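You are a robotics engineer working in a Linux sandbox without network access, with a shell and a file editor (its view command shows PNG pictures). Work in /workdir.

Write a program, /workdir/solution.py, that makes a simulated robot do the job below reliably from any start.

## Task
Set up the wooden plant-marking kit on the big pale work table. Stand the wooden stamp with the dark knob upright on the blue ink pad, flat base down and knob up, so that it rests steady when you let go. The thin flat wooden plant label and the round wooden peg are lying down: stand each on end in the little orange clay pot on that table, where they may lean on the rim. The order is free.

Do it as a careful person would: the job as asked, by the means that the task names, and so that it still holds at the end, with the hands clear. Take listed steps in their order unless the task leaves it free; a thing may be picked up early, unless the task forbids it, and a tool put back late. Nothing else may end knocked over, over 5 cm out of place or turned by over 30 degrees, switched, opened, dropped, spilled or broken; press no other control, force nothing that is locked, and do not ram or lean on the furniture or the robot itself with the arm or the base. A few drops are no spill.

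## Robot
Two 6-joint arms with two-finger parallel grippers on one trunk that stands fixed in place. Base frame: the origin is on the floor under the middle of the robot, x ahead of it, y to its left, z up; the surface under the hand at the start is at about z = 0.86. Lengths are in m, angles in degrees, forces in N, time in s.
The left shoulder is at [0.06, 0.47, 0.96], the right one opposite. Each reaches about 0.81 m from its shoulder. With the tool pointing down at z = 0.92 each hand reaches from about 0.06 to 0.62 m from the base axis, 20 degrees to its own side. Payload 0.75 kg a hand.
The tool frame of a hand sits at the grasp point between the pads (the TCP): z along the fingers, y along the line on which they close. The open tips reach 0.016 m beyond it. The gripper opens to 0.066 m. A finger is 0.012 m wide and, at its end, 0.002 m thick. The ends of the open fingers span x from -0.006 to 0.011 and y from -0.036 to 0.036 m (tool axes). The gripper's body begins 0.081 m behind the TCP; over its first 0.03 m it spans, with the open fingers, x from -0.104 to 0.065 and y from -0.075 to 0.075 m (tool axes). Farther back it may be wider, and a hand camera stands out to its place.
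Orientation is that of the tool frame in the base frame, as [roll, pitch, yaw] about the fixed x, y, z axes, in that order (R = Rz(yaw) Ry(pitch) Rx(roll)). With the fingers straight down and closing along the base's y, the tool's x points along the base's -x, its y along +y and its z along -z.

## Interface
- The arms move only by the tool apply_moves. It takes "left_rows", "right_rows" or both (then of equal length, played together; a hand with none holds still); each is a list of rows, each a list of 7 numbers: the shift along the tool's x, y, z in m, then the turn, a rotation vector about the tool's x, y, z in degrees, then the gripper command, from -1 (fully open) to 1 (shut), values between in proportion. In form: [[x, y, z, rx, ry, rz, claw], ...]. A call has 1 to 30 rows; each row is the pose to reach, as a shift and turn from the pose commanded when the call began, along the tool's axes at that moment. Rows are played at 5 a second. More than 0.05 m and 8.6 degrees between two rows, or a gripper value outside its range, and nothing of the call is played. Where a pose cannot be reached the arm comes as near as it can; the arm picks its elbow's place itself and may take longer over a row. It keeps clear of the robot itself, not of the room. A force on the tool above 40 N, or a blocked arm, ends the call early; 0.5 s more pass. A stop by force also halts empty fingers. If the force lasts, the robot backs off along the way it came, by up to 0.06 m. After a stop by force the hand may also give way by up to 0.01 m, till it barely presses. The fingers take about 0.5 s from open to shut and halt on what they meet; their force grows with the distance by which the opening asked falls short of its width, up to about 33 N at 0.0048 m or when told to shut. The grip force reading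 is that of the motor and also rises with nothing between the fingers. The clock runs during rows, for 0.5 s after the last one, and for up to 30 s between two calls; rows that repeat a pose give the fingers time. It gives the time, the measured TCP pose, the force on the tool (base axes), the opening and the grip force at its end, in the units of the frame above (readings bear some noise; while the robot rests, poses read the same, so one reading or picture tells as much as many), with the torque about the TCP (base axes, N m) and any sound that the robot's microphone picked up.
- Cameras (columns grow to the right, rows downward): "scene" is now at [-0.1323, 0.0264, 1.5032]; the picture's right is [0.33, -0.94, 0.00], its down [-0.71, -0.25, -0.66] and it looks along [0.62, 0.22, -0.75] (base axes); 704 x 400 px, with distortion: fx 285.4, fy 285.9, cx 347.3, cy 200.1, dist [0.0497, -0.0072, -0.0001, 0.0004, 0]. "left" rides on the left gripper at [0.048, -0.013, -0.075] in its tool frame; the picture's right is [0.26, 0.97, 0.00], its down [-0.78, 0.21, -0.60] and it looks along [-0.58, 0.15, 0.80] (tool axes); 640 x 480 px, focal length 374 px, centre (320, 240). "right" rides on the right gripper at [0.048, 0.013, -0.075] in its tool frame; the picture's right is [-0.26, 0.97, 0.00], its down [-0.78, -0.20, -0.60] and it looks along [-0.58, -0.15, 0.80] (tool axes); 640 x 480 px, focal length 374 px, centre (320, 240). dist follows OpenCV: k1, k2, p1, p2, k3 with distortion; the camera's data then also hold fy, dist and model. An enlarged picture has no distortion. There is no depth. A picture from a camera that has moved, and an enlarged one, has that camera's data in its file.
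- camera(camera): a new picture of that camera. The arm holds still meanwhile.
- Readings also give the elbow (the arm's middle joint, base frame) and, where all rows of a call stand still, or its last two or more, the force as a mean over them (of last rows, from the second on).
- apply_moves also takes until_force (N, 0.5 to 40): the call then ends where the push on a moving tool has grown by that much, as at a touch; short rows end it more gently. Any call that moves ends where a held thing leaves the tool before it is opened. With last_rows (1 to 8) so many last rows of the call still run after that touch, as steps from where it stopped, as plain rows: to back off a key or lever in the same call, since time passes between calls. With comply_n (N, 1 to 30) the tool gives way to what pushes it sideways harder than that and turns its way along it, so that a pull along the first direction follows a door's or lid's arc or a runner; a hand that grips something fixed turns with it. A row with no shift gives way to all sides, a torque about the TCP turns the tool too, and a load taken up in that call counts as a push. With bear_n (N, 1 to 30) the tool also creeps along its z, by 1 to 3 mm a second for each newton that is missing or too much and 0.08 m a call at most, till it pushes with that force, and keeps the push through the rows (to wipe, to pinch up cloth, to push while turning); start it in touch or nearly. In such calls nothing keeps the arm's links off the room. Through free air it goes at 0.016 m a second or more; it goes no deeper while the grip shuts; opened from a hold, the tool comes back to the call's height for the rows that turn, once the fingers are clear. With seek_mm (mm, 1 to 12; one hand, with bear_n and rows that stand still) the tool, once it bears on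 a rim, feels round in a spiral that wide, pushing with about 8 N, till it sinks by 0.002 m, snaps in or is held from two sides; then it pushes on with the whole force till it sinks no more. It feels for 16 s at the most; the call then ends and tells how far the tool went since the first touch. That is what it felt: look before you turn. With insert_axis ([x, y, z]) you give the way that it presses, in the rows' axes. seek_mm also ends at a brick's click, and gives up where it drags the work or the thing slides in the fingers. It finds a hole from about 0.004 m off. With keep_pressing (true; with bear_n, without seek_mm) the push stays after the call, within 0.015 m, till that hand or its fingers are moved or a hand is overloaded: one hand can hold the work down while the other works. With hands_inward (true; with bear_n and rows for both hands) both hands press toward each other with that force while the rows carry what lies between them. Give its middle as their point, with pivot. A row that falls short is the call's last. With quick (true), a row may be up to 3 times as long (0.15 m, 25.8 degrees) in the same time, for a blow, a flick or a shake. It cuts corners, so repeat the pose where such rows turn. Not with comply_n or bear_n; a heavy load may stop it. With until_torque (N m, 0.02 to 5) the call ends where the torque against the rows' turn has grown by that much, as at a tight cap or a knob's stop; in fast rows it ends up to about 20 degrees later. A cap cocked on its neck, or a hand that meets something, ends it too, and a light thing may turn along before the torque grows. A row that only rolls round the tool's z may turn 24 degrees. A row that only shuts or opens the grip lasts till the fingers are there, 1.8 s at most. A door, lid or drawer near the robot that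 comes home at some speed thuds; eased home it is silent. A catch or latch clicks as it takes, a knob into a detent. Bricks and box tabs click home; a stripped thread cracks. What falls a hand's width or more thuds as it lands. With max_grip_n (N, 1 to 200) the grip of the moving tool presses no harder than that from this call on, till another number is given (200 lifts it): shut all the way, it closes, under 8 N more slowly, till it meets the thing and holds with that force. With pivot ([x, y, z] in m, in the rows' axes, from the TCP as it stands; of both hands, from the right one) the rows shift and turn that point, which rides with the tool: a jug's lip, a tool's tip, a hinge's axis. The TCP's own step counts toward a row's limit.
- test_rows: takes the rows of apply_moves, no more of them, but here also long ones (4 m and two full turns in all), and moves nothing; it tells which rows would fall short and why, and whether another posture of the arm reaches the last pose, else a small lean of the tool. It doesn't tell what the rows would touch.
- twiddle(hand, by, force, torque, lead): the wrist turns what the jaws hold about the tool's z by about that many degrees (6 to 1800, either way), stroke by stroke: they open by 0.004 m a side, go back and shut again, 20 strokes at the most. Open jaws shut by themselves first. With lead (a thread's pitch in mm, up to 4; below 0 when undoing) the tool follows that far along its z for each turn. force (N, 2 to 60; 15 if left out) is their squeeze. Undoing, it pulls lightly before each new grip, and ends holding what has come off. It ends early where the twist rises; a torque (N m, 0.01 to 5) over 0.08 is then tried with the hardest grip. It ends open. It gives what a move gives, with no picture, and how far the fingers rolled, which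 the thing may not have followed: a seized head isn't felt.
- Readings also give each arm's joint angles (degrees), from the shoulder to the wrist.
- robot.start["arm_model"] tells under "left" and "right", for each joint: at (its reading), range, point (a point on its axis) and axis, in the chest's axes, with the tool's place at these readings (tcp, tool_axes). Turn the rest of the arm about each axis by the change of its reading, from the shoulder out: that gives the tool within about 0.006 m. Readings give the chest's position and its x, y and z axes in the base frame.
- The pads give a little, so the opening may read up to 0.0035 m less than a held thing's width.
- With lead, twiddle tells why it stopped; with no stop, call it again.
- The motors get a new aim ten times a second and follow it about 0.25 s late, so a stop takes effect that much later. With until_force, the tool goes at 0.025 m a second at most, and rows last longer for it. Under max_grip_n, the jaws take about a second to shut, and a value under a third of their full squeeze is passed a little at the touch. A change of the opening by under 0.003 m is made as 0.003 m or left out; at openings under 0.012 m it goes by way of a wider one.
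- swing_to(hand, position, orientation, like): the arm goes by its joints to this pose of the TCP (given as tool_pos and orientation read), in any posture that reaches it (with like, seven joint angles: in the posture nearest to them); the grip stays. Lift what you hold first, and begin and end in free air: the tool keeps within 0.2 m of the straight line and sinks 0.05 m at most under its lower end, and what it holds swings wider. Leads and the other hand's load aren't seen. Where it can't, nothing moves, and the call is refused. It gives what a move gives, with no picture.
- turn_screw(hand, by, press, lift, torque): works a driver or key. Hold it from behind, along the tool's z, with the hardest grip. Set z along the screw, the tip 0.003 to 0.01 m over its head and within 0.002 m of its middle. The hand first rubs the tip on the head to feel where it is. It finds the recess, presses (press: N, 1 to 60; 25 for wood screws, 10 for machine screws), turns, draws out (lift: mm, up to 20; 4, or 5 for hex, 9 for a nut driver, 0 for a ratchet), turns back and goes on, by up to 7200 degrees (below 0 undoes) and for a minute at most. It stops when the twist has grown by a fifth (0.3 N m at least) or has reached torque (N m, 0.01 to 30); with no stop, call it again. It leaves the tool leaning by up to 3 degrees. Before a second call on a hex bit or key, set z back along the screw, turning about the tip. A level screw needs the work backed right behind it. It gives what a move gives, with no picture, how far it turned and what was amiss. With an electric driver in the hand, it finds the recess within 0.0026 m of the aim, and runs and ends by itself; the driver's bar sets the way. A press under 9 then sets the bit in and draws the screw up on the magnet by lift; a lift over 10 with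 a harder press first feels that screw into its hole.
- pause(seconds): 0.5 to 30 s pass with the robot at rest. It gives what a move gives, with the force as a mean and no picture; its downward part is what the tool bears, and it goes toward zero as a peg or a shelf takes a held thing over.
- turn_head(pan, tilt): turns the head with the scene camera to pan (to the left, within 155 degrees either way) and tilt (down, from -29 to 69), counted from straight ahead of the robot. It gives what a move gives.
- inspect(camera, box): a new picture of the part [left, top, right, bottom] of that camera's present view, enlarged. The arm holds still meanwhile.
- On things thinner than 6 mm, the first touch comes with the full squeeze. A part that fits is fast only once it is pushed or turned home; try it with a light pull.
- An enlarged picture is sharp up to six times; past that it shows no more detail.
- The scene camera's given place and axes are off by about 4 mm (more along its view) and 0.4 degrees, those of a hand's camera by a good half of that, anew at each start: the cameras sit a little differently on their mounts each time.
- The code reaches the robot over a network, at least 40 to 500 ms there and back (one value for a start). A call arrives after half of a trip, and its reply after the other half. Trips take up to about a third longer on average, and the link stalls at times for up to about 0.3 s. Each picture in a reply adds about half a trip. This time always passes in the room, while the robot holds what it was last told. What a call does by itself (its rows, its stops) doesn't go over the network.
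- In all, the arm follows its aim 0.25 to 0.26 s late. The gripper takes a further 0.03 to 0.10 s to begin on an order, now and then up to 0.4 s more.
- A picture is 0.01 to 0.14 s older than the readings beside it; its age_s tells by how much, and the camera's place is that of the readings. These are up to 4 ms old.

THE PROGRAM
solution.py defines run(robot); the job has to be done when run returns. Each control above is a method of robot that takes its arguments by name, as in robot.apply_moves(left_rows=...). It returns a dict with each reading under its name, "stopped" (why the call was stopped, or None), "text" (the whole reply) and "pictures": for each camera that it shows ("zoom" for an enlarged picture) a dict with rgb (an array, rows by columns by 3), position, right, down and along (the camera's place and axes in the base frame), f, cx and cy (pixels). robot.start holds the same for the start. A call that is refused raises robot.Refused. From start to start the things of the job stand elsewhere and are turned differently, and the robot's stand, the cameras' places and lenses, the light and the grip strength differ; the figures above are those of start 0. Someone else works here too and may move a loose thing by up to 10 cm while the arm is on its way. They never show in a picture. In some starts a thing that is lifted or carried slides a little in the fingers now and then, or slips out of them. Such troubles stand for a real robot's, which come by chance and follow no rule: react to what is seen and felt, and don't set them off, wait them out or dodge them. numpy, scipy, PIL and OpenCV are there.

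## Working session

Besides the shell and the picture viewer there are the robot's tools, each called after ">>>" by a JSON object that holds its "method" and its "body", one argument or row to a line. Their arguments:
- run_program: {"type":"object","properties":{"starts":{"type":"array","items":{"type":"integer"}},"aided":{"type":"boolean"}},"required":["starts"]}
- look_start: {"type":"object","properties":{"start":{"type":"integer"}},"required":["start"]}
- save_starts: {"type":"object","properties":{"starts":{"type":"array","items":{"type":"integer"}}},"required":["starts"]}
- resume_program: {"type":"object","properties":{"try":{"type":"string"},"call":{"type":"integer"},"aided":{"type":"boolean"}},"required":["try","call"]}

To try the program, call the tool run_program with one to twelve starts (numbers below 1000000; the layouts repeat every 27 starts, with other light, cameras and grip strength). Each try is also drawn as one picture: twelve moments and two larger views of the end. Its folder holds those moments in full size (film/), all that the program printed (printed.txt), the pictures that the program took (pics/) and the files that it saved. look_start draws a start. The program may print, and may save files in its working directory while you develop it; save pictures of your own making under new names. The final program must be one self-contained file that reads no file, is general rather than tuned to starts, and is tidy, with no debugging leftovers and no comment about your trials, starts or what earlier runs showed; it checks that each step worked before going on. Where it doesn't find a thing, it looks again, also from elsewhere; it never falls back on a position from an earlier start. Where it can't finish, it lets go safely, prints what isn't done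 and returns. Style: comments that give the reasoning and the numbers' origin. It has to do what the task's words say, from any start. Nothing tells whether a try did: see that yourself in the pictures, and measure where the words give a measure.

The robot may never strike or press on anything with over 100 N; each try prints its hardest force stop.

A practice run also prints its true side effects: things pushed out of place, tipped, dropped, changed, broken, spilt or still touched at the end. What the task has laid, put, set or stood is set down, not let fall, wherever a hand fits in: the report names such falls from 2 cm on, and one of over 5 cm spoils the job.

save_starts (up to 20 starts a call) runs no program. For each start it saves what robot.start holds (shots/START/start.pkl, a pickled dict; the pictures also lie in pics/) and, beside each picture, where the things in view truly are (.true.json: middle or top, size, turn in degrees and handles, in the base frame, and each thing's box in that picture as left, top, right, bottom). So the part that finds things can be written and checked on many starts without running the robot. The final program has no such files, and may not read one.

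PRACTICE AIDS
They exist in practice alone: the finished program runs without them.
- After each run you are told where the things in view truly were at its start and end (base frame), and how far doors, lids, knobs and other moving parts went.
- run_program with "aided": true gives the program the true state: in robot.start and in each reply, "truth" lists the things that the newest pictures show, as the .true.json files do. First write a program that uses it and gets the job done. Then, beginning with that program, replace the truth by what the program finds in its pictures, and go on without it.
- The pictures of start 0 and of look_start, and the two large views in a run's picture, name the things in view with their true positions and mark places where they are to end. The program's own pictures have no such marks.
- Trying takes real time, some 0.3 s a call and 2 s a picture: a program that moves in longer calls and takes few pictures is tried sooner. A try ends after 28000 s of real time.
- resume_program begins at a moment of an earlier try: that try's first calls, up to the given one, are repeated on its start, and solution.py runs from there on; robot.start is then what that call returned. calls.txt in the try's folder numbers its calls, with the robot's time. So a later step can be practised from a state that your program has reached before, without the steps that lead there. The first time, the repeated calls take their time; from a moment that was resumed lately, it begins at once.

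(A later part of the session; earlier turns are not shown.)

```bash
cd /workdir; cat build.sh; wc -l src/*; cat src/a_geom.py src/b_arm.py
```

```text
#!/bin/sh
# ./build.sh [dev]
cd /workdir && cat src/a_geom.py src/b_arm.py src/c_plan.py src/d_see.py src/e_job.py > solution.py
[ "$1" = dev ] && cat dev/wrap.py >> solution.py
python3 -c "import ast;ast.parse(open('/workdir/solution.py').read())" && wc -l solution.py
  192 src/a_geom.py
  211 src/b_arm.py
  206 src/c_plan.py
  342 src/d_see.py
  410 src/e_job.py
 1361 total
"""Set up the plant-marking kit: the stamp onto the ink pad, the peg and the label into the pot.

The head camera surveys the table and fixes the frame that all work is done in. Each arm is
matched to that frame by its hand camera, because its motors misread the hand by several degrees.
One thing at a time is planned, picked, carried and set down; then the table is surveyed anew,
so whatever was moved or has slipped is simply found where it now is and done again.
Lengths are in m and angles in degrees; a pose is a 4 x 4 matrix in the base frame.
"""
from collections import namedtuple
from itertools import combinations

import cv2
import numpy as np
from scipy.ndimage import map_coordinates
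from scipy.sparse.csgraph import dijkstra
from scipy.spatial.transform import Rotation

TABLE = 0.86  # height of the table top, from the robot's description
X, Y, Z = range(3)


class Setback(Exception):
    """A step did not work as planned; the table has to be looked at again."""


# ---------------------------------------------------------------------------------- poses

def turn(axis, angle):
    """Poses turned about X, Y or Z, for an angle or an array of them."""
    a = np.radians(angle)
    i, j = (axis + 1) % 3, (axis + 2) % 3
    pose = np.tile(np.eye(4), np.shape(a) + (1, 1))
    pose[..., i, i] = pose[..., j, j] = np.cos(a)
    pose[..., j, i], pose[..., i, j] = np.sin(a), -np.sin(a)
    return pose


def shift(x=0.0, y=0.0, z=0.0):
    """Poses shifted by numbers or arrays."""
    offset = np.stack(np.broadcast_arrays(x, y, z), -1)
    pose = np.tile(np.eye(4), offset.shape[:-1] + (1, 1))
    pose[..., :3, 3] = offset
    return pose


def pointing(heading, tilt):
    """The tool tilted from straight down toward a heading, its fingers closing level."""
    return turn(Z, heading) @ turn(Y, 180 - np.asarray(tilt))


def twisted(twist, pivot):
    """The motion that turns by twist[:3] (radians) about a pivot and shifts by twist[3:]."""
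    pose = np.eye(4)
    pose[:3, :3] = Rotation.from_rotvec(twist[:3]).as_matrix()
    pose[:3, 3] = pivot - pose[:3, :3] @ pivot + twist[3:]
    return pose


def camera_pose(shot):
    pose = shift(*shot["position"])
    pose[:3, :3] = np.column_stack([shot["right"], shot["down"], shot["along"]])
    return pose


def place(pose):
    return pose[..., :3, 3]


def carry(pose, points):
    """Points given in a pose's frame, in the frame outside it."""
    return points @ np.swapaxes(pose[..., :3, :3], -1, -2) + place(pose)[..., None, :]


def step_between(a, b):
    """Shift and rotation vector from pose a to pose b, along a's axes."""
    step = np.linalg.inv(a) @ b
    return place(step), Rotation.from_matrix(step[:3, :3]).as_rotvec(degrees=True)


def blend(a, b, share):
    offset, rotation = step_between(a, b)
    return a @ twisted(np.r_[np.radians(rotation), offset] * share, np.zeros(3))


def grid(*axes):
    """All combinations of the given values, one flat array for each."""
    return [m.ravel() for m in np.meshgrid(*axes, indexing="ij")]


def ramp(value, zero, one):
    return np.clip((value - zero) / (one - zero), 0, 1)


def norm(vectors):
    return np.linalg.norm(vectors, axis=-1)


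# --------------------------------------------------------------------------------- the kit

Part = namedtuple("Part", "colour round points")  # a convex piece of a thing


def block(colour, length, width, low, high):
    return Part(colour, False, np.column_stack(
        grid([-length / 2, length / 2], [-width / 2, width / 2], [low, high])))


def lathed(colour, *profile):
    """A round piece through the given (radius, height) pairs."""
    a = np.linspace(0, 2 * np.pi, 20, endpoint=False)
    return Part(colour, True, np.vstack(
        [np.c_[r * np.cos(a), r * np.sin(a), np.full(20, z)] for r, z in profile]))


# Sizes are those of the outlines in enlarged pictures. Each thing's frame has its origin in the
# middle of its foot and z up through it, as it is to stand in the end.
SHAPES = {
    "pad": [block("blue", 0.085, 0.056, 0, 0.011), block("blue", 0.077, 0.052, 0.011, 0.015)],
    "pot": [lathed("clay", (0.025, 0), (0.033, 0.054)),
            lathed("clay", (0.0366, 0.054), (0.037, 0.068))],
    "stamp": [block("varnish", 0.0495, 0.022, 0, 0.018),
              lathed("knob", (0.007, 0.018), (0.006, 0.042)),
              lathed("knob", (0.006, 0.042), (0.0138, 0.056), (0.0115, 0.072)),
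              # A sticker on one side has the table's own colour, so it counts for nothing.
              Part(None, False, np.column_stack(grid([-0.021, 0.021], [-0.011], [0, 0.016])))],
    "peg": [lathed("wood", (0.0045, 0), (0.0065, 0.003), (0.0065, 0.082), (0.0045, 0.085)),
            lathed("wood", (0.004, 0.0864), (0.0066, 0.0893), (0.0074, 0.0926),
                   (0.0066, 0.0959), (0.003, 0.0994))],
    "label": [block("pale", 0.004, 0.018, 0, 0.12)],
}
HEIGHT = {"pad": 0.015, "pot": 0.068, "stamp": 0.072, "peg": 0.1, "label": 0.12}
WIDTH = {"stamp": 0.0276, "peg": 0.013, "label": 0.018}  # between the fingers
KNOB = 0.056  # height of the knob's widest ring
POT_FLOOR, POT_FLOOR_RADIUS, POT_MOUTH_RADIUS = 0.007, 0.02, 0.031
STICKS = ("peg", "label")
GOAL = {"stamp": "pad", "peg": "pot", "label": "pot"}


class Thing:
    def __init__(self, kind, pose):
        self.kind, self.pose = kind, pose

    def at(self, height):
        """The point of its axis at that height over its foot."""
        return place(self.pose) + height * self.pose[:3, Z]

    @property
    def middle(self):
        return self.at(HEIGHT[self.kind] / 2)

    @property
    def lean(self):
        return np.degrees(np.arccos(np.clip(self.pose[2, Z], -1, 1)))

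    @property
    def standing(self):
        """On one end or the other, leaning by 50 degrees at most."""
        return abs(self.lean - 90) > 40

    def moved(self, motion):
        return Thing(self.kind, motion @ self.pose)

    def reversed(self):
        """The same place taken up with the ends swapped."""
        return Thing(self.kind, self.pose @ shift(z=HEIGHT[self.kind]) @ turn(X, 180))

    def parts(self):
        return [part._replace(points=carry(self.pose, part.points)) for part in SHAPES[self.kind]]

    def solids(self):
        return [Solid(self.pose, part.points.min(0), part.points.max(0), part.round)
                for part in SHAPES[self.kind] if part.colour]


class Solid:
    """A box, or a cylinder along its frame's z, for the arm to keep clear of."""

    def __init__(self, pose, low, high, is_round=False):
        low, high = np.array(low), np.array(high)
        self.inward = np.linalg.inv(pose @ shift(*(low + high) / 2))
        self.half, self.round = (high - low) / 2, is_round

    def distance(self, points):
        local = np.abs(points @ self.inward[:3, :3].T + place(self.inward))
        x, y, z = np.moveaxis(local - self.half, -1, 0)
        if self.round:
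            x = y = np.hypot(local[..., X], local[..., Y]) - self.half[X]
        outside = np.maximum(x, 0) ** 2 + np.maximum(z, 0) ** 2
        if not self.round:
            outside += np.maximum(y, 0) ** 2
        return np.sqrt(outside) + np.minimum(np.maximum(np.maximum(x, y), z), 0)


# --------------------------------------------------------------------------------- one arm

# Link lengths from robot.start["arm_model"]; the six moving joints from the shoulder out.
ELBOW_AHEAD, UPPER_ARM, FOREARM, HAND = 0.06, 0.3, 0.3, 0.2
# Joint ranges in use: inside the true ones by what calibration may add, and off the straight
# elbow and the straight wrist, where a small step of the tool swings the joints wide.
JOINT_LOW = np.array([-60, -70, 26, -160, 20, -162])
JOINT_HIGH = np.array([170, 66, 145, 160, 119, 162])
OPEN = 0.066
TIP = np.array([0.0025, 0, 0.016])  # middle of the fingertips' edge in the tool frame
TIP_HALF_WIDTH = 0.005

# Balls (x, y, z, radius; mm, tool frame) that cover the hand as the head camera shows it.
FINGER_BALLS = np.array([(2.5, 1, 10, 6), (1, 3, -3, 11), (7, 6, -20, 11), (-7, 6, -20, 11),
                         (13, 9, -40, 13), (-13, 9, -40, 13), (11, 12, -62, 16),
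                         (-11, 12, -62, 16)]) / 1000
BODY_BALLS = np.array([(4, y, -89, 27) for y in (-55, -20, 20, 55)]  # rail
                      + [(53, -11, -83, 18), (53, 11, -83, 18)]  # camera, on either hand
                      + [(-12, 0, -118, 36), (-58, 0, -117, 30), (-88, 0, -117, 35)]  # motor, mount
                      + [(0, 0, -160, 38), (0, 0, -200, 42)]) / 1000  # wrist
FOREARM_BALLS = np.array([(0, 0, z, 0.04) for z in np.linspace(0, 0.25, 6)])


def link_frames(sign, joints):
    """Poses of the forearm and of the tool; sign is -1 for the left arm, 1 for the right."""
    q = np.moveaxis(joints, -1, 0)
    forearm = (shift(0.06, -0.47 * sign, 0.96) @ turn(Z, sign * q[0]) @ turn(Y, q[1])
               @ shift(ELBOW_AHEAD, 0, UPPER_ARM) @ turn(Y, q[2]))
    tool = (forearm @ turn(Z, sign * q[3]) @ shift(z=FOREARM) @ turn(Y, q[4])
            @ turn(Z, sign * q[5]) @ shift(z=HAND))
    return forearm, tool


def solve_joints(sign, pose):
    """Elbow-up joints for tool poses. Out of reach, the elbow comes out straight."""
    x, y, z = np.moveaxis(place(pose) - HAND * pose[..., :3, Z] - [0.06, -0.47 * sign, 0.96], -1, 0)
    heading, out = np.degrees(np.arctan2(y, x)), np.hypot(x, y)
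    span, upper = np.hypot(out, z), np.hypot(ELBOW_AHEAD, UPPER_ARM)

    def corner(beside, opposite):
        cosine = (beside ** 2 + span ** 2 - opposite ** 2) / (2 * beside * span)
        return np.degrees(np.arccos(np.clip(cosine, -1, 1)))

    slope = np.degrees(np.arctan2(out, z))
    shoulder = slope - corner(upper, FOREARM) - np.degrees(np.arctan2(ELBOW_AHEAD, UPPER_ARM))
    forearm = slope + corner(FOREARM, upper)
    m = turn(Y, -forearm) @ turn(Z, -heading) @ pose
    return np.stack([sign * heading, shoulder, forearm - shoulder,
                     sign * np.degrees(np.arctan2(m[..., 1, 2], m[..., 0, 2])),
                     np.degrees(np.arccos(np.clip(m[..., 2, 2], -1, 1))),
                     sign * np.degrees(np.arctan2(m[..., 2, 1], -m[..., 2, 0]))], -1)


class Arm:
    """An arm that knows how wrong its readings are and how far its soft joints trail."""

    def __init__(self, robot, side):
        self.robot, self.side = robot, side
        self.sign = -1 if side == "left" else 1
        # The error is told as six joint offsets and a shift of the shoulder, with their
        # covariance: the hand is off by up to 7 degrees, mostly in the wrist's two rolls...
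        self.error = np.zeros(9)
        self.doubt = np.diag(np.array([0.7, 1.1, 1.0, 3.3, 1.7, 2.7, 0.007, 0.007, 0.007]) ** 2)
        # ...yet in a usual working posture by only some millimetres at the fingertips...
        tips = self.sensitivity(np.array([40.0, 15, 65, 0, 100, 0]))[3:]
        self.learn(tips, np.zeros(3), np.eye(3) * 0.004 ** 2)
        # ...to which the head camera's own error adds (4 mm and 0.4 degrees at 0.8 m).
        self.doubt[6:, 6:] += np.diag([0.008, 0.007, 0.003]) ** 2
        # How far each joint's command has to lead it, going down (row 0) and up (row 1).
        # These are a little under what joint friction takes; every free move refines them.
        self.lead = np.array([[-0.1, -1.1, -0.7, -0.2, -0.3, -0.3], [0.1, 0.5, 0.3, 0.2, 0.3, 0.3]])
        self.rising = np.zeros(6, int)
        self.claw = -1.0
        self.held = None  # the thing in the fingers, in the tool frame
        self.note(robot.start)
        self.aim = self.read_pose
        self.mount = np.linalg.inv(self.read_pose) @ camera_pose(robot.start["pictures"][side])

    def note(self, reply):
        self.read_pose = shift(*reply[f"{self.side}_tool_pos"])
        self.read_pose[:3, :3] = Rotation.from_euler(
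            "xyz", reply[f"{self.side}_orientation"], degrees=True).as_matrix()
        self.opening = reply[f"{self.side}_opening"]

    # Where the arm truly is.

    @property
    def joints(self):
        return solve_joints(self.sign, self.read_pose) + self.error[:6]

    @property
    def pose(self):
        return self.pose_at(self.joints)

    def pose_at(self, joints):
        return shift(*self.error[6:]) @ link_frames(self.sign, joints)[1]

    def joints_for(self, pose):
        return solve_joints(self.sign, shift(*-self.error[6:]) @ pose)

    def sensitivity(self, joints):
        """The tool's twist about the TCP for a unit of each of the nine errors."""
        small = 0.01
        pose, nudged = self.pose_at(joints), self.pose_at(joints + small * np.eye(6))
        spin = Rotation.from_matrix(nudged[:, :3, :3] @ pose[:3, :3].T).as_rotvec()
        return np.c_[np.c_[spin, place(nudged) - place(pose)].T / small, np.eye(6)[:, 3:]]

    def learn(self, rows, surprise, noise):
        """Kalman step: rows @ error was measured that much beyond what was believed."""
        gain = self.doubt @ rows.T @ np.linalg.inv(rows @ self.doubt @ rows.T + noise)
        self.error = self.error + gain @ surprise
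        self.doubt = self.doubt - gain @ rows @ self.doubt

    def balls(self, joints, opening, held=None):
        """Centres and radii of the balls round the arm: first the body's, then the fingers',
        then those of a held thing."""
        finger = FINGER_BALLS + [0, opening / 2, 0, 0]
        hand = [BODY_BALLS, finger, finger * [1, -1, 1, 1]] + ([cover(held)] if held else [])
        hand = np.vstack(hand)
        forearm, tool = link_frames(self.sign, joints)
        centres = [carry(forearm, FOREARM_BALLS[:, :3]), carry(tool, hand[:, :3])]
        return np.concatenate(centres, -2) + self.error[6:], np.r_[FOREARM_BALLS[:, 3], hand[:, 3]]

    # Moving.

    def play(self, aims, **options):
        """Command a chain of tool poses, cut into rows and calls that the robot accepts."""
        chain = [self.aim]
        for aim in aims:
            offset, rotation = step_between(chain[-1], aim)
            count = int(max(norm(offset) / 0.045, norm(rotation) / 8)) + 1
            chain += [blend(chain[-1], aim, (k + 1) / count) for k in range(count)]
        for first in range(1, len(chain), 22):  # 22 rows stay under half a turn
            rows = [[*map(float, np.r_[step_between(self.aim, aim)]), self.claw]
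                    for aim in chain[first:first + 22]]
            reply = self.robot.apply_moves(**{f"{self.side}_rows": rows}, **options)
            self.aim = chain[first:first + 22][-1]
            self.note(reply)
            offset, rotation = step_between(self.aim, self.read_pose)
            # After a stop or a row that fell short, the robot counts from where the tool is.
            if reply["stopped"] or norm(offset) > 0.04 or norm(rotation) > 10:
                self.aim = self.read_pose
                raise Setback(f"the {self.side} arm was stopped: {reply['stopped']}")

    def follow(self, path, free=True):
        """Go through a path of true joints, leading each joint by its friction."""
        began, reached, aims = self.joints, self.joints, []
        for joints in path:
            moving = np.abs(joints - reached) > 0.08  # less is lost in the readings' rounding
            self.rising = np.where(moving, joints > reached, self.rising)
            reached = np.where(moving, joints, reached)
            command = joints - self.error[:6] + self.lead[self.rising, range(6)]
            aims.append(link_frames(self.sign, command)[1])
        # The error drifts with posture: by about this much over a swing of 60 degrees.
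        drift = np.array([0.1, 0.1, 0.1, 0.25, 0.25, 0.25, 0.0015, 0.0015, 0.0015])
        self.doubt = self.doubt + np.diag(drift ** 2) * np.abs(path[-1] - began).max() / 60
        self.play(aims)
        if free:
            self.lead[self.rising, range(6)] += np.clip(path[-1] - self.joints, -1, 1)
            self.lead = np.clip(self.lead, -3, 3)

    def line(self, pose, pace=0.012, free=True):
        """A straight move at so many metres a row."""
        here = self.pose
        offset, rotation = step_between(here, pose)
        count = int(max(norm(offset) / pace, norm(rotation) / 4)) + 1
        poses = [blend(here, pose, (k + 1) / count) for k in range(count)]
        self.follow(self.joints_for(np.array(poses)), free)

    def settle(self, pose, within=0.0015):
        """A straight move, repeated while the soft joints leave the tool short of the pose."""
        for _ in range(4):
            offset, rotation = step_between(self.pose, pose)
            if norm(offset) < within and norm(rotation) < 1:
                break
            self.line(pose)

    def lower(self, depth):
        """Go down in small steps and tell whether something stopped the hand on the way.

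        Friction drowns light forces, so touch is told from the hand staying behind: it gives
        about 2.3 N a millimetre, so 3.5 mm is a gentle 8 N, which is then taken off again.
        """
        start = self.pose
        for down in np.linspace(0, depth, int(depth / 0.003) + 2)[1:]:
            wanted = shift(z=-down) @ start
            self.follow([self.joints_for(wanted)], free=False)
            behind = place(self.pose)[Z] - place(wanted)[Z]
            if behind > 0.0035:
                self.follow([self.joints_for(shift(z=behind - 0.0005) @ wanted)], free=False)
                return True
        return False

    def grip(self, opening):
        self.claw = float(np.clip(1 - 2 * opening / OPEN, -1, 1))
        self.play([self.aim] * 3)


def cover(thing):
    """Balls (x, y, z, radius) that cover a stick or the stamp."""
    if thing.kind == "stamp":
        balls = [(x, 0, 0.013, 0.015) for x in (-0.015, 0, 0.015)]
        balls += [(0, 0, 0.036, 0.008), (0, 0, KNOB + 0.002, 0.015)]
    elif thing.kind == "label":
        balls = [(0, y, z, 0.004) for y in (-0.006, 0.006) for z in np.linspace(0.003, 0.117, 10)]
    else:
        balls = [(0, 0, z, 0.007) for z in np.linspace(0.006, 0.094, 9)]
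    balls = np.array(balls)
    return np.c_[carry(thing.pose, balls[:, :3]), balls[:, 3]]
```

```bash
cd /workdir; cat src/c_plan.py
```

```text
# -------------------------------------------------------------------------------- planning

BODY_COUNT = len(FOREARM_BALLS) + len(BODY_BALLS)
HOVER = 0.045  # over a grasp, and back from a thing that was let go
CARRY_IN = {"stamp": 0.025, "peg": 0.085, "label": 0.085}  # clears the pad's edge, the pot's rim
APPROACH = {"stamp": OPEN, "peg": 0.04, "label": 0.044}  # leaves 13 mm or more on each side
RELEASE = {"stamp": 0.056, "peg": 0.03, "label": 0.034}
# The robot's own plate and the turrets that its arms stand on.
ROBOT_SOLIDS = [Solid(shift(), (-0.3, -0.65, 0.7), (0.17, 0.65, 0.885))] + [
    Solid(shift(0.06, y), (-0.075, -0.075, 0.8), (0.075, 0.075, 1.02), True) for y in (-0.47, 0.47)]

Plan = namedtuple("Plan", "cost arm grasp")


def gaps(solids, centres, radii):
    """Each ball's distance from the nearest solid."""
    return np.min([solid.distance(centres) for solid in solids], 0) - radii


def clearance(arm, joints, solids, opening, held=None, at_work=False):
    """The arm's least distance from the solids and the table, which fingers at work may touch."""
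    centres, radii = arm.balls(joints, opening, held)
    over_table = centres[..., Z] - radii - TABLE
    if at_work:
        over_table = over_table[..., :BODY_COUNT]
    return np.minimum(gaps(solids + ROBOT_SOLIDS, centres, radii).min(-1), over_table.min(-1))


def crowding(gap):
    """A cost that starts at a gap of 25 mm and is steep under the hand's 5 mm of doubt."""
    return 3 * ramp(gap, 0.025, 0) ** 2 + 400 * np.maximum(0.005 - gap, 0)


def strain(joints):
    """A cost for joints near the ends of their ranges, and infinite beyond."""
    room = np.minimum(joints - JOINT_LOW, JOINT_HIGH - joints)
    cost = (ramp(room, np.array([10, 10, 20, 40, 20, 25]), 0) ** 2).sum(-1)
    # With the wrist bent right back, the mount on a rolled hand would meet the forearm.
    folded = (joints[..., 4] > 100) & (np.abs(joints[..., 5]) > 120)
    return np.where((room.min(-1) < 0) | folded, np.inf, cost)


def in_view(eye, points, centres, radii):
    """Which points can be seen from the eye past the balls, for each of many postures."""
    rays = points - eye[..., None, :]
    far = norm(rays)[..., None]
    balls = centres - eye[..., None, :]
    along = rays / far @ np.swapaxes(balls, -1, -2)
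    beside = (balls ** 2).sum(-1)[..., None, :] - along ** 2
    return ~((beside < radii ** 2) & (along > 0) & (along < far)).any(-1)


def rate(arm, stations, solids, base_cost, watch=None):
    """Cost of passing straight through stations, each a pair of tool poses and an opening.
    watch is an eye and points that the arm should not hide from it at the first station."""
    joints = np.array([arm.joints_for(poses) for poses, _ in stations])
    cost = base_cost + strain(joints).max(0)
    cost[np.abs(np.diff(joints, axis=0)).max((0, -1), initial=0) > 45] = np.inf  # wrist flips
    # The room is tried only for the likeliest 6000, as it takes most of the time.
    worth = cost < min(np.sort(cost, None)[:6000].max() + 1e-9, 1e3)
    gap = np.min([clearance(arm, q[worth], solids, opening, at_work=True)
                  for q, (_, opening) in zip(joints, stations)], 0, initial=1)
    cost[worth] += crowding(gap)
    if watch:
        cost[worth] += 3 * (~in_view(*watch, *arm.balls(joints[0][worth], stations[0][1]))).mean(-1) ** 2
    cost[~worth] = np.inf
    return cost


def grasps(thing):
    """Tool poses that take the thing, and what speaks against each."""
    if thing.kind == "stamp" and thing.standing:
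        heading, tilt = grid(np.arange(0, 360, 15), np.arange(0, 71, 10))
        poses = shift(*thing.at(KNOB)) @ pointing(heading, tilt) @ shift(-TIP[X], 0, -0.003)
        return poses, 0.3 * (tilt / 70) ** 2
    # What lies is taken from above, with the fingertips on the table and slanted toward its
    # foot: the more they slant, the less the hand has to tilt to stand it up.
    slant, roll = grid([-10, 0, 10, 20, 28, 35, 42], [0, 180])
    poses, costs = [], []
    for way, doubt in ((thing, 0), (thing.reversed(), 1.2))[:1 if thing.kind == "stamp" else 2]:
        # Near the top end, yet behind the peg's ball, which would swivel between the fingers.
        height = {"stamp": KNOB - 0.003, "label": 0.105, "peg": 0.088 if doubt else 0.074}
        x, y, _ = way.at(height[thing.kind])
        heading = np.degrees(np.arctan2(-way.pose[Y, Z], -way.pose[X, Z]))
        lift = TIP_HALF_WIDTH * np.abs(np.sin(np.radians(slant)))
        # pointing() has the tool's x backward, so half a turn brings the camera to the foot.
        poses.append(shift(x, y, TABLE + lift) @ pointing(heading, slant) @ turn(Z, 180 - roll)
                     @ shift(*-TIP))
        costs.append(doubt + 0.6 * ramp(np.abs(slant), 15, 42) ** 2 + roll / 180)
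    return np.concatenate(poses), np.concatenate(costs)


def in_hand(thing, grasp):
    """The thing in the tool frame once the fingers have centred it, held end up."""
    held = thing.moved(np.linalg.inv(grasp))
    if thing.kind != "stamp" and norm(held.at(0)) < norm(held.at(HEIGHT[thing.kind])):
        held = held.reversed()
    return held.moved(shift(y=-held.at(HEIGHT[thing.kind] * 0.8)[Y]))


def goals(kind, base, solids):
    """Poses in which the thing may be let go on or in its base, and what speaks against each."""
    if kind == "stamp":
        # The middle of the felt is best; off it only to keep clear of something overhead.
        spin, x, y = grid(np.arange(0, 360, 15), [-0.01, 0, 0.01], [-0.01, 0, 0.01])
        poses = base.pose @ shift(x, y, HEIGHT["pad"]) @ turn(Z, spin)
        sole = carry(shift(x, y) @ turn(Z, spin), SHAPES["stamp"][0].points)
        spare = (SHAPES["pad"][1].points.max(0) - np.abs(sole))[..., :2].min((1, 2))
        cost = 60 * np.hypot(x, y) + 1.5 * ramp(spare, 0.008, 0) + 500 * np.maximum(-spare, 0)
    else:
        # A slight lean sends the stick to a chosen side of the rim and leaves the other free.
        side, lean, spin = grid(np.arange(0, 360, 30), [8, 14, 20], np.arange(0, 360, 15))
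        foot = np.interp(lean, [8, 20], [0.008, -0.003])
        poses = (base.pose @ turn(Z, side) @ shift(foot, 0, POT_FLOOR + 0.002) @ turn(Y, lean)
                 @ turn(Z, spin))
        cost = 0.8 * ramp(lean, 8, 20) ** 2
        if kind == "label":  # it topples over its flat side, whichever way it leans
            cost += 3 * ramp(np.abs(np.cos(np.radians(spin))), 0.85, 0.3)
    balls = cover(Thing(kind, np.eye(4)))
    gap = np.min([gaps(solids, carry(shift(z=up) @ poses, balls[:, :3]), balls[:, 3]).min(-1)
                  for up in np.linspace(0, CARRY_IN[kind], 4)], 0)
    return poses, cost + crowding(gap)


def rate_goals(arm, kind, tools, base, solids, eye, base_cost):
    """Cost of bringing the tool down to these poses, letting go and drawing back. Just before,
    the head camera should see the base, and over the pot the stick as well."""
    marks = SHAPES[base.kind][1].points
    marks = marks if kind == "stamp" else np.r_[marks[20::4], [(0, 0, z) for z in (0.02, 0.1, 0.13, 0.16)]]
    stations = [(shift(z=CARRY_IN[kind]) @ tools, WIDTH[kind]),
                (shift(z=CARRY_IN[kind] / 2) @ tools, WIDTH[kind]),
                (tools, RELEASE[kind]), (tools @ shift(z=-HOVER), RELEASE[kind])]
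    return rate(arm, stations, solids + base.solids(), base_cost, (eye, carry(base.pose, marks)))


def plan_transfer(arm, thing, base, solids, eye):
    """The best grasp for this arm, given that it must also set the thing on or in its base."""
    kind = thing.kind
    poses, cost = grasps(thing)
    cost = rate(arm, [(shift(z=HOVER) @ poses, APPROACH[kind]), (poses, APPROACH[kind])],
                solids + base.solids(), cost)
    ends, end_cost = goals(kind, base, solids)
    tools = ends @ np.array([np.linalg.inv(in_hand(thing, pose).pose) for pose in poses])[:, None]
    swing = np.abs(arm.joints_for(tools) - arm.joints_for(poses)[:, None]).max(-1)
    cost = rate_goals(arm, kind, tools, base, solids, eye, cost[:, None] + end_cost + swing / 200)
    return Plan(cost.min(), arm, poses[cost.min(1).argmin()])


def plan_goal(arm, base, solids, eye):
    """The best tool pose for letting go of the held thing, as it now sits in the fingers."""
    ends, cost = goals(arm.held.kind, base, solids)
    tools = ends @ np.linalg.inv(arm.held.pose)
    swing = np.abs(arm.joints_for(tools) - arm.joints).max(-1)
    cost = rate_goals(arm, arm.held.kind, tools, base, solids, eye, cost + swing / 100)
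    return cost.min(), tools[cost.argmin()]


def joint_line(arm, a, b):
    """Joints from a to b in steps of one row: 3 cm or 5 degrees of the tool at most."""
    poses = arm.pose_at(np.linspace(a, b, 9))
    turns = Rotation.from_matrix(np.swapaxes(poses[:-1, :3, :3], 1, 2) @ poses[1:, :3, :3])
    rows = 8 * max(norm(np.diff(place(poses), axis=0)).max() / 0.03,
                   np.degrees(turns.magnitude()).max() / 5, np.abs(b - a).max() / 80)
    return np.linspace(a, b, int(rows) + 2)[1:]


def plan_route(arm, goal, solids):
    """A joint path to the goal that keeps clear of everything: the shortest chain through
    random postures, whose links are tested only as they come up."""
    start, rng = arm.joints, np.random.default_rng(0)

    def gap(joints):
        return clearance(arm, joints, solids, max(arm.opening, 0.02), arm.held)

    # Postures between the two ends, some scattered and some just raised or drawn back.
    between = start + (goal - start) * np.clip(rng.uniform(-0.2, 1.2, (500, 1)), 0, 1)
    between += rng.normal(size=(500, 6)) * [6, 6, 6, 20, 15, 20] * (rng.random((500, 1)) > 0.5)
    nodes = arm.joints_for(shift(*rng.uniform([-0.1, -0.04, 0], [0.02, 0.04, 0.14], (500, 3)).T)
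                           @ arm.pose_at(between))
    nodes = nodes[np.isfinite(strain(nodes))]
    start_gap, goal_gap = gap(np.array([start, goal]))
    for margin in (0.025, 0.012, 0.004):
        stops = np.vstack([start, goal, nodes[gap(nodes) > margin][:100]])
        length = norm((stops[:, None] - stops) * [1, 1, 1, 0.4, 0.5, 0.3]) + 3
        for _ in range(250):
            total, before = dijkstra(length, indices=0, return_predecessors=True)
            if np.isinf(total[1]):
                break
            path, b = [], 1
            while b:
                a = before[b]
                fine = np.linspace(stops[a], stops[b], 30)
                tips = place(arm.pose_at(fine))
                # An end may itself be tight; the margin then grows with the distance from it.
                need = np.min([np.full(30, margin),
                               start_gap - 0.002 + norm(tips - place(arm.pose_at(start))) / 5,
                               goal_gap - 0.002 + norm(tips - place(arm.pose_at(goal))) / 5], 0)
                if (gap(fine) < need).any():
                    length[a, b] = length[b, a] = np.inf
                    break
                path, b = [joint_line(arm, stops[a], stops[b])] + path, a
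            else:
                return np.vstack(path)
    raise Setback(f"the {arm.side} arm finds no clear way")
```

```bash
cd /workdir; cat src/d_see.py
```

```text
# ---------------------------------------------------------------------------------- seeing

# The stretch of table that the arms can reach, as (x, y) corners, and a map's cell on it.
AREA_LOW, AREA_HIGH, CELL = np.array([0.17, -0.62]), np.array([0.80, 0.68]), 0.002
AREA_X, AREA_Y = np.meshgrid(*(np.arange(a, b, CELL) for a, b in zip(AREA_LOW, AREA_HIGH)),
                             indexing="ij")
FOUND = 0.45  # least contrast of a thing against its surroundings; a clear view gives 0.7 to 1

Match = namedtuple("Match", "contrast seen offset")


def area_points(height):
    return np.stack([AREA_X, AREA_Y, np.full_like(AREA_X, TABLE + height)], -1)


def disc(radius):
    return cv2.getStructuringElement(cv2.MORPH_ELLIPSE, (2 * int(radius) + 1,) * 2)


def fill_hull(mask, pixels, value=1):
    hull = cv2.convexHull(np.clip(pixels, -3000, 3000).astype(np.float32))
    cv2.fillConvexPoly(mask, np.round(hull * 8).astype(np.int32), value, shift=3)


def is_in(stick, pot):
    """Whether the stick's lower end is inside the pot."""
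    low = min(stick.at(0), stick.at(HEIGHT[stick.kind]), key=lambda end: end[Z])
    return norm((low - pot.at(0))[:2]) < POT_MOUTH_RADIUS and low[Z] < TABLE + HEIGHT["pot"]


def lying(kind, point, heading):
    """A stick flat on the table with its middle over the point."""
    half_thickness = {"peg": 0.007, "label": 0.002}[kind]
    return Thing(kind, shift(*point[:2], TABLE + half_thickness) @ turn(Z, heading) @ turn(Y, 90)
                 @ shift(z=-HEIGHT[kind] / 2))


def merit(find):
    """Ranks pairs of a thing and its match: clear and wholly in view is best."""
    thing, match = find
    fallen = thing.kind == "stamp" and not thing.standing  # unlikely, and it fits many outlines
    return match.contrast * np.sqrt(match.seen) - 0.08 * fallen


class Picture:
    """A picture with its camera, sorted into the colours of the kit."""

    def __init__(self, shot, correction=np.eye(4)):
        self.camera = correction @ camera_pose(shot)
        self.focal = np.array([shot["f"], shot.get("fy", shot["f"])])
        self.centre = np.array([shot["cx"], shot["cy"]]) - 0.5
        self.bend = (0, 0) if shot.get("dist") is None else shot["dist"][:2]
        self.size = np.array(shot["rgb"].shape[1::-1])
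        self.sort_colours(shot["rgb"])

    def sort_colours(self, rgb):
        """Colours are log ratios to green, less those of the table top: that takes out the
        light, the camera's cast and the shadows. Each ramp runs from about the table's value
        to the thing's own, so that its outline lies near one half."""
        red, light, blue = np.moveaxis(np.log(cv2.GaussianBlur(np.float32(rgb), (0, 0), 1) + 4), -1, 0)
        red, blue = red - light, blue - light
        pixels = self.project(area_points(0)[:-50:2, ::2])
        u, v = np.int32(pixels[self.shows(pixels)]).T
        if len(u) < 100:
            u, v = grid(np.arange(0, self.size[0], 8), np.arange(0, self.size[1], 8))
        table = np.abs(light[v, u] - np.percentile(light[v, u], 80)) < 0.3
        unclipped = table & (rgb[v, u, 0] <= max(248, np.percentile(rgb[v, u, 0][table], 5)))
        red = red - np.median(red[v, u][unclipped])
        blue = blue - np.median(blue[v, u][table])
        self.light = light = light - np.median(light[v, u][table])
        self.colours = {
            "blue": ramp(blue, 0.05, 0.55),
            "clay": ramp(red, 0.1, 0.42) * ramp(blue, 0.12, 0.02),
            "wood": ramp(red - blue, 0.06, 0.28) * ramp(red, 0.42, 0.28) * ramp(light, -1.3, -0.9),
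            "varnish": ramp(red - blue, 0.06, 0.18) * ramp(red, 0.42, 0.28) * ramp(light, -1.3, -0.9),
            "pale": ramp(blue, -0.02, -0.09) * ramp(red, 0.32, 0.18),
            "knob": (ramp(light, -0.35, -0.75) * ramp(red, 0.0, 0.1) * ramp(red, 0.55, 0.4)
                     * ramp(blue, -0.22, -0.12) * ramp(blue, 0.35, 0.2)),
            "green": ramp(red, -0.15, -0.33) * ramp(blue, 0.4, 0.25) * ramp(light, -0.3, -0.6),
            "red": ramp(red, 0.2, 0.45) * ramp(blue, -0.05, 0.08),
        }
        # The arms are dark grey: nothing can be said of what lies behind them.
        grey = (np.abs(red + 0.08) < 0.15) & (blue < 0.4) & ((light < -1) | (blue > 0.12) & (light < -0.3))
        self.free = 1 - cv2.dilate(cv2.morphologyEx(np.uint8(grey), cv2.MORPH_OPEN, disc(3)), disc(4))
        self.free[[0, -1]] = self.free[:, [0, -1]] = 0

    def project(self, points):
        local = (points - place(self.camera)) @ self.camera[:3, :3]
        flat = local[..., :2] / np.maximum(local[..., 2:], 0.01)
        square = np.minimum((flat ** 2).sum(-1, keepdims=True), 3)
        bent = flat * (1 + self.bend[0] * square + self.bend[1] * square ** 2)
        return np.where(local[..., 2:] > 0.01, bent * self.focal + self.centre, -1e4)

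    def shows(self, pixels):
        return ((pixels > 0) & (pixels < self.size - 1)).all(-1)

    def depth(self, point):
        return (point - place(self.camera)) @ self.camera[:3, Z]

    def scale(self, point):
        """Pixels to a metre at that point."""
        return self.focal[0] / max(self.depth(point), 0.03)

    def along_ray(self, point, height):
        """The point at that height over the table which is seen at the same pixel."""
        eye = place(self.camera)
        return eye + (point - eye) * (TABLE + height - eye[Z]) / (point[Z] - eye[Z])

    def rates(self, points, pivot):
        """How the pixels of points move with each part of a twist about the pivot."""
        small = 1e-5
        moved = carry(np.array([twisted(small * unit, pivot) for unit in np.eye(6)]), points)
        return np.moveaxis(self.project(moved) - self.project(points), 0, -1) / small

    def visible(self, thing, others):
        """The pixels in which this thing would not be hidden by an arm or by the others."""
        hidden = np.zeros_like(self.free)
        for other in others:
            holds_it = other.kind == "pot" and thing.kind in GOAL and is_in(thing, other)
            nearer = norm(other.middle - place(self.camera)) < norm(thing.middle - place(self.camera))
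            nearer |= other.kind in STICKS and other.standing  # too close to the other to tell
            if other.kind == thing.kind or not (holds_it or nearer) or self.depth(other.middle) < 0.05:
                continue
            if other.kind == "pad" and thing.kind != "pot":
                continue  # too flat to hide anything, and the stamp may stand on it
            mask = np.zeros_like(hidden)
            for part in other.parts():
                fill_hull(mask, self.project(part.points))
            if holds_it:
                mouth = lathed("", (POT_MOUTH_RADIUS, HEIGHT["pot"])).points
                fill_hull(mask, self.project(carry(other.pose, mouth)), 0)
            hidden |= mask
        return np.float32(self.free & ~cv2.dilate(hidden, disc(2)))

    def match(self, thing, visible, reach=0):
        """How much more the thing's outline holds of its colours than a ring round it does,
        at the best offset within so many pixels, and what share of it is in view there."""
        parts = sorted(thing.parts(), key=lambda part: norm(part.points.mean(0) - place(self.camera)))[::-1]
        outlines = [self.project(part.points) for part in parts]
        ring = int(np.clip(0.005 * self.scale(thing.middle), 3, 12))
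        low = np.floor(np.vstack(outlines).min(0)) - ring - 1
        size = np.int32(np.ceil(np.vstack(outlines).max(0)) + ring + 2 - low)
        if size.max() > 900 or (low + size < 0).any() or (low > self.size).any():
            return Match(0, 0, np.zeros(2))
        colours = sorted({part.colour for part in parts} - {None})
        stencil = np.zeros(size[::-1], np.uint8)
        for part, outline in zip(parts, outlines):
            fill_hull(stencil, outline - low, 1 + (colours + [None]).index(part.colour))

        def window(image):
            return cv2.getRectSubPix(image, tuple(size + 2 * reach), tuple(low + (size - 1) / 2))

        def total(image, mask):
            if reach:
                return cv2.matchTemplate(image, np.float32(mask), cv2.TM_CCORR)
            return image[mask].sum().reshape(1, 1)

        def mean(image, mask):  # the 8 pixels keep a mere sliver from counting
            return total(image * free, mask) / (total(free, mask) + 8)

        free, maps = window(visible), [window(self.colours[colour]) for colour in colours]
        body = stencil > 0
        # The stamp's varnished base may gleam like the table, so its knob counts double.
        inside = np.average([mean(image, stencil == k + 1) for k, image in enumerate(maps)], 0,
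                            [1 + (colour == "knob") for colour in colours])
        around = mean(np.max(maps, 0), (cv2.dilate(np.uint8(body), disc(ring)) > 0) & ~body)
        seen = np.maximum(total(free, body), 0) / max(body.sum(), 1)
        contrast = (inside - around) * ramp(seen, 0.05, 0.3)
        v, u = np.unravel_index(contrast.argmax(), contrast.shape)
        return Match(contrast[v, u], seen[reach, reach], np.array([u, v]) - reach)

    def edges(self, thing, visible, reach):
        """Points on the thing's outline, their outward normals in the picture, and how far
        along those the outline is really found."""
        # The sticker matters only where it faces the camera, and has no outline of its own.
        facing = (place(self.camera) - thing.middle) @ thing.pose[:3, Y] < -0.02
        parts = [part for part in thing.parts() if part.colour or facing]
        pixels = [self.project(part.points) for part in parts]
        hulls = [cv2.convexHull(np.float32(p), returnPoints=False)[:, 0] for p in pixels]
        sides = [np.roll(p[hull], -1, 0) - p[hull] for p, hull in zip(pixels, hulls)]
        outward = [side[:, ::-1] * [1, -1] / (norm(side)[:, None] + 1e-9) for side in sides]
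        points, normals = [], []
        for k, part in enumerate(parts):
            run = np.r_[0, np.cumsum(norm(sides[k]))]
            stops = np.arange(2, min(run[-1], 3000), 4)
            corners = part.points[np.r_[hulls[k], hulls[k][0]]]
            found = np.column_stack([np.interp(stops, run, c) for c in corners.T])
            keep = self.shows(self.project(found)) & bool(part.colour)
            for j in set(range(len(parts))) - {k}:  # where parts overlap there is no outline
                beyond = ((self.project(found)[:, None] - pixels[j][hulls[j]]) * outward[j]).sum(-1)
                keep &= beyond.max(1, initial=-1) > 1
            points.append(found[keep])
            normals.append(outward[k][np.searchsorted(run, stops) - 1][keep])
        points, normals = np.vstack(points), np.vstack(normals)
        steps = np.arange(-reach, reach + 0.1, 0.5)
        probes = (self.project(points)[:, None] + steps[:, None] * normals[:, None]).T[::-1]
        colour = np.max([map_coordinates(self.colours[c], probes, order=1)
                         for c in {part.colour for part in parts} - {None}], 0)
        # The outline is where the best unbroken stretch of the thing's colour ends.
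        sums = np.cumsum(colour - 0.5, 0)
        end = (sums - np.minimum.accumulate(sums)).argmax(0)
        good = (end > 0) & (end < len(steps) - 1) & map_coordinates(visible, probes, order=0).all(0)
        return points[good], normals[good], steps[end[good]] + 0.25

    def align(self, things, plays, others, pivot, doubt, twist, reach):
        """The twist of the things about the pivot that lays their outlines on the picture.

        doubt is its covariance beforehand; plays tell how far each thing may be off by itself.
        Returns the twist, and the information and the pull that the picture gives for it.
        """
        masks = [self.visible(thing, others) for thing in things]
        for reach in np.geomspace(max(reach, 4), 4, 6):
            information, pull = np.zeros((6, 6)), np.zeros(6)
            for thing, play, mask in zip(things, plays, masks):
                thing = thing.moved(twisted(twist, pivot))
                points, normals, miss = self.edges(thing, mask, round(reach))
                rows = np.einsum("ni,nij->nj", normals, self.rates(points, pivot))
                # Neighbouring points err together, so each counts as good to 2.5 pixels only.
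                weight = 1 / (1 + (3 * miss / reach) ** 2) / 2.5 ** 2
                # Blur makes an outline grow or shrink; that and the play are solved out.
                slack = np.c_[np.ones(len(miss)), normals * play * self.scale(thing.middle)]
                both = np.c_[slack, rows, miss + rows @ twist]
                sums = both.T @ (both * weight[:, None])
                sums = sums[3:, 3:] - sums[3:, :3] @ np.linalg.solve(sums[:3, :3] + np.eye(3), sums[:3, 3:])
                information, pull = information + sums[:6, :6], pull + sums[:6, 6]
            twist = doubt @ np.linalg.solve(np.eye(6) + information @ doubt, pull)
        return twist, information, pull

    def refine(self, thing, others, reach, doubt=None, pivot=None):
        """The thing where this picture shows it within reach, and how well it matches there.
        Unless a covariance tells otherwise, it may only have slid and turned on the table."""
        if doubt is None:
            doubt, pivot = np.diag([0, 0, 0.15, 0.02, 0.02, 0]) ** 2, thing.middle
        visible, scale = self.visible(thing, others), self.scale(thing.middle)
        match = self.match(thing, visible, int(min(reach * scale, 100)))
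        if match.contrast < FOUND / 2:
            return thing, match
        rows = self.rates(thing.middle[None], pivot)[0]
        twist = doubt @ rows.T @ np.linalg.solve(rows @ doubt @ rows.T + np.eye(2), match.offset)
        twist = self.align([thing], [0], others, pivot, doubt, twist, 0.007 * scale)[0]
        thing = thing.moved(twisted(twist, pivot))
        return thing, self.match(thing, visible)

    def best(self, guesses, others):
        """The guess that matches best, and its match."""
        visible = self.visible(guesses[0], others)
        return max(((guess, self.match(guess, visible)) for guess in guesses),
                   key=lambda pair: pair[1].contrast)

    def from_above(self, colour, height):
        """A colour as a map of the table, true to scale for what is at that height."""
        pixels = np.float32(self.project(area_points(height)))
        return cv2.remap(self.colours[colour] * self.free, pixels, None, cv2.INTER_LINEAR)

    def spots(self, colour, height, length, width, limit):
        """Up to three places before x = limit, as point and heading, where a patch of this
        colour and size stands out. With no width the patch is a disc."""
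        view = self.from_above(colour, height)
        # The floor is as yellow as the wood; whatever is much wider than the patch is dropped.
        view = cv2.morphologyEx(view, cv2.MORPH_TOPHAT, disc((width or length) / CELL + 4))
        x, y = np.meshgrid(*[np.arange(-36, 37) * CELL] * 2, indexing="ij")
        headings = np.arange(0, 180, 7.5) if width else [0]
        answers = []
        for heading in headings:
            c, s = np.cos(np.radians(heading)), np.sin(np.radians(heading))
            out = np.maximum(np.abs(c * x + s * y) - length / 2, np.abs(c * y - s * x) - width / 2)
            out = out if width else np.hypot(x, y) - length / 2
            body, ring = out < 0, (out > 0.002) & (out < 0.009)
            answers.append(cv2.filter2D(view, -1, body / body.sum() - ring / ring.sum()))
        answer = np.max(answers, 0) * (AREA_X < limit) * (AREA_X > AREA_LOW[X] + 0.015)
        for _ in range(3):
            i, j = np.unravel_index(answer.argmax(), answer.shape)
            if answer[i, j] < 0.15:
                return
            yield area_points(height)[i, j], headings[np.argmax([a[i, j] for a in answers])]
            answer[np.hypot(AREA_X - AREA_X[i, j], AREA_Y - AREA_Y[i, j]) < length / 2] = 0

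    def search(self, kind, others, limit):
        """The places on the table where this kind of thing shows, each with its match."""
        colour, height, length, width = {
            "pad": ("blue", 0.013, 0.085, 0.056), "pot": ("clay", 0.068, 0.074, 0),
            "stamp": ("knob", 0.062, 0.028, 0), "peg": ("wood", 0.007, 0.1, 0.014),
            "label": ("pale", 0.003, 0.12, 0.018)}[kind]
        for point, heading in self.spots(colour, height, length, width, limit):
            if kind == "stamp":
                guesses = [self.best(way, others)[0] for way in self.stamp_guesses(point)]
            elif kind in STICKS:  # they are alike in colour, so both are tried on each spot
                guesses = [lying(stick, point, heading) for stick in STICKS]
            else:
                guesses = [Thing(kind, shift(*point[:2], TABLE) @ turn(Z, heading))]
            thing, match = max((self.refine(guess, others, 0.008) for guess in guesses), key=merit)
            # Any wooden edge looks somewhat like a stick, so a stick has to be clearer.
            least = 0.6 if kind in STICKS else FOUND
            if thing.kind == kind and match.contrast > least and thing.middle[X] > AREA_LOW[X] + 0.015:
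                yield self.onto_pad(thing, others), match

    def search_pot(self, kind, pot, others):
        """The best match for a stick that stands in the pot, upright or against the rim."""
        out, where, side = grid([0.004, 0.013], np.arange(0, 360, 60), np.arange(0, 360, 12))
        foot = out * np.exp(1j * np.radians(where))
        to_rim = 0.025 * np.exp(1j * np.radians(side)) - foot
        lean = np.degrees(np.arctan2(np.abs(to_rim), HEIGHT["pot"] - POT_FLOOR))
        feet = pot.pose @ shift(foot.real, foot.imag, POT_FLOOR)
        poses = np.concatenate([feet @ turn(Z, np.angle(to_rim, deg=True)) @ turn(Y, lean), feet[::30]])
        thing, _ = self.best([Thing(kind, pose) for pose in poses], others)
        thing, _ = self.best([Thing(kind, thing.pose @ turn(Z, spin)) for spin in range(0, 180, 20)]
                             + [thing.reversed()], others)
        return self.refine(thing, others, 0.002, np.diag([0.05, 0.05, 0.05, 0.003, 0.003, 0.001]) ** 2,
                           thing.at(0))

    def right_way_round(self, stick, others):
        """The stick with its top end, the peg's ball or the label's writing, told from its foot."""
        ways = [stick, stick.reversed()]
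        if stick.kind == "peg":
            # The neck behind the ball leaves a notch in each side of the outline.
            image = self.colours["wood"]
            y, z = grid([-0.0062, -0.0055, 0.0055, 0.0062], np.linspace(0.0838, 0.0868, 5))
        else:
            image = np.minimum(self.light - np.median(self.light), -0.25)  # dark ink
            y, z = grid(np.linspace(-0.005, 0.005, 8), np.linspace(0.065, 0.105, 40))
        marks = [self.project(carry(way.pose, np.c_[0 * y, y, z])) for way in ways]
        return ways[np.argmin([map_coordinates(image, m.T[::-1], order=1).mean() for m in marks])]

    def stamp_guesses(self, knob):
        """For each way that the stamp may stand or lie, its poses with the knob seen there."""
        spins = turn(Z, np.arange(0, 360, 15))
        # Fallen, it rests on the knob and on a long or a short side of its base.
        for height, way in ((0.06, np.eye(4)), (0.0138, turn(Y, 86) @ turn(Z, 90)),
                            (0.0138, turn(Y, 86) @ turn(Z, -90)), (0.0138, turn(Y, 106))):
            poses = shift(*self.along_ray(knob, height)) @ spins @ way @ shift(z=-0.06)
            yield [Thing("stamp", pose) for pose in poses]

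    def onto_pad(self, thing, others):
        """One view gives no height; but what would be inside the pad must be on top of it."""
        for pad in (other for other in others if other.kind == "pad" and thing.kind in GOAL):
            spots = cover(thing)[:, :3] * [1, 1, 0] + [0, 0, TABLE + 0.005]
            if (pad.solids()[0].distance(spots) < 0).mean() > 0.3:
                raised = self.along_ray(thing.middle, thing.middle[Z] - TABLE + HEIGHT["pad"])
                return self.refine(thing.moved(shift(*raised - thing.middle)), others, 0.002)[0]
        return thing
```

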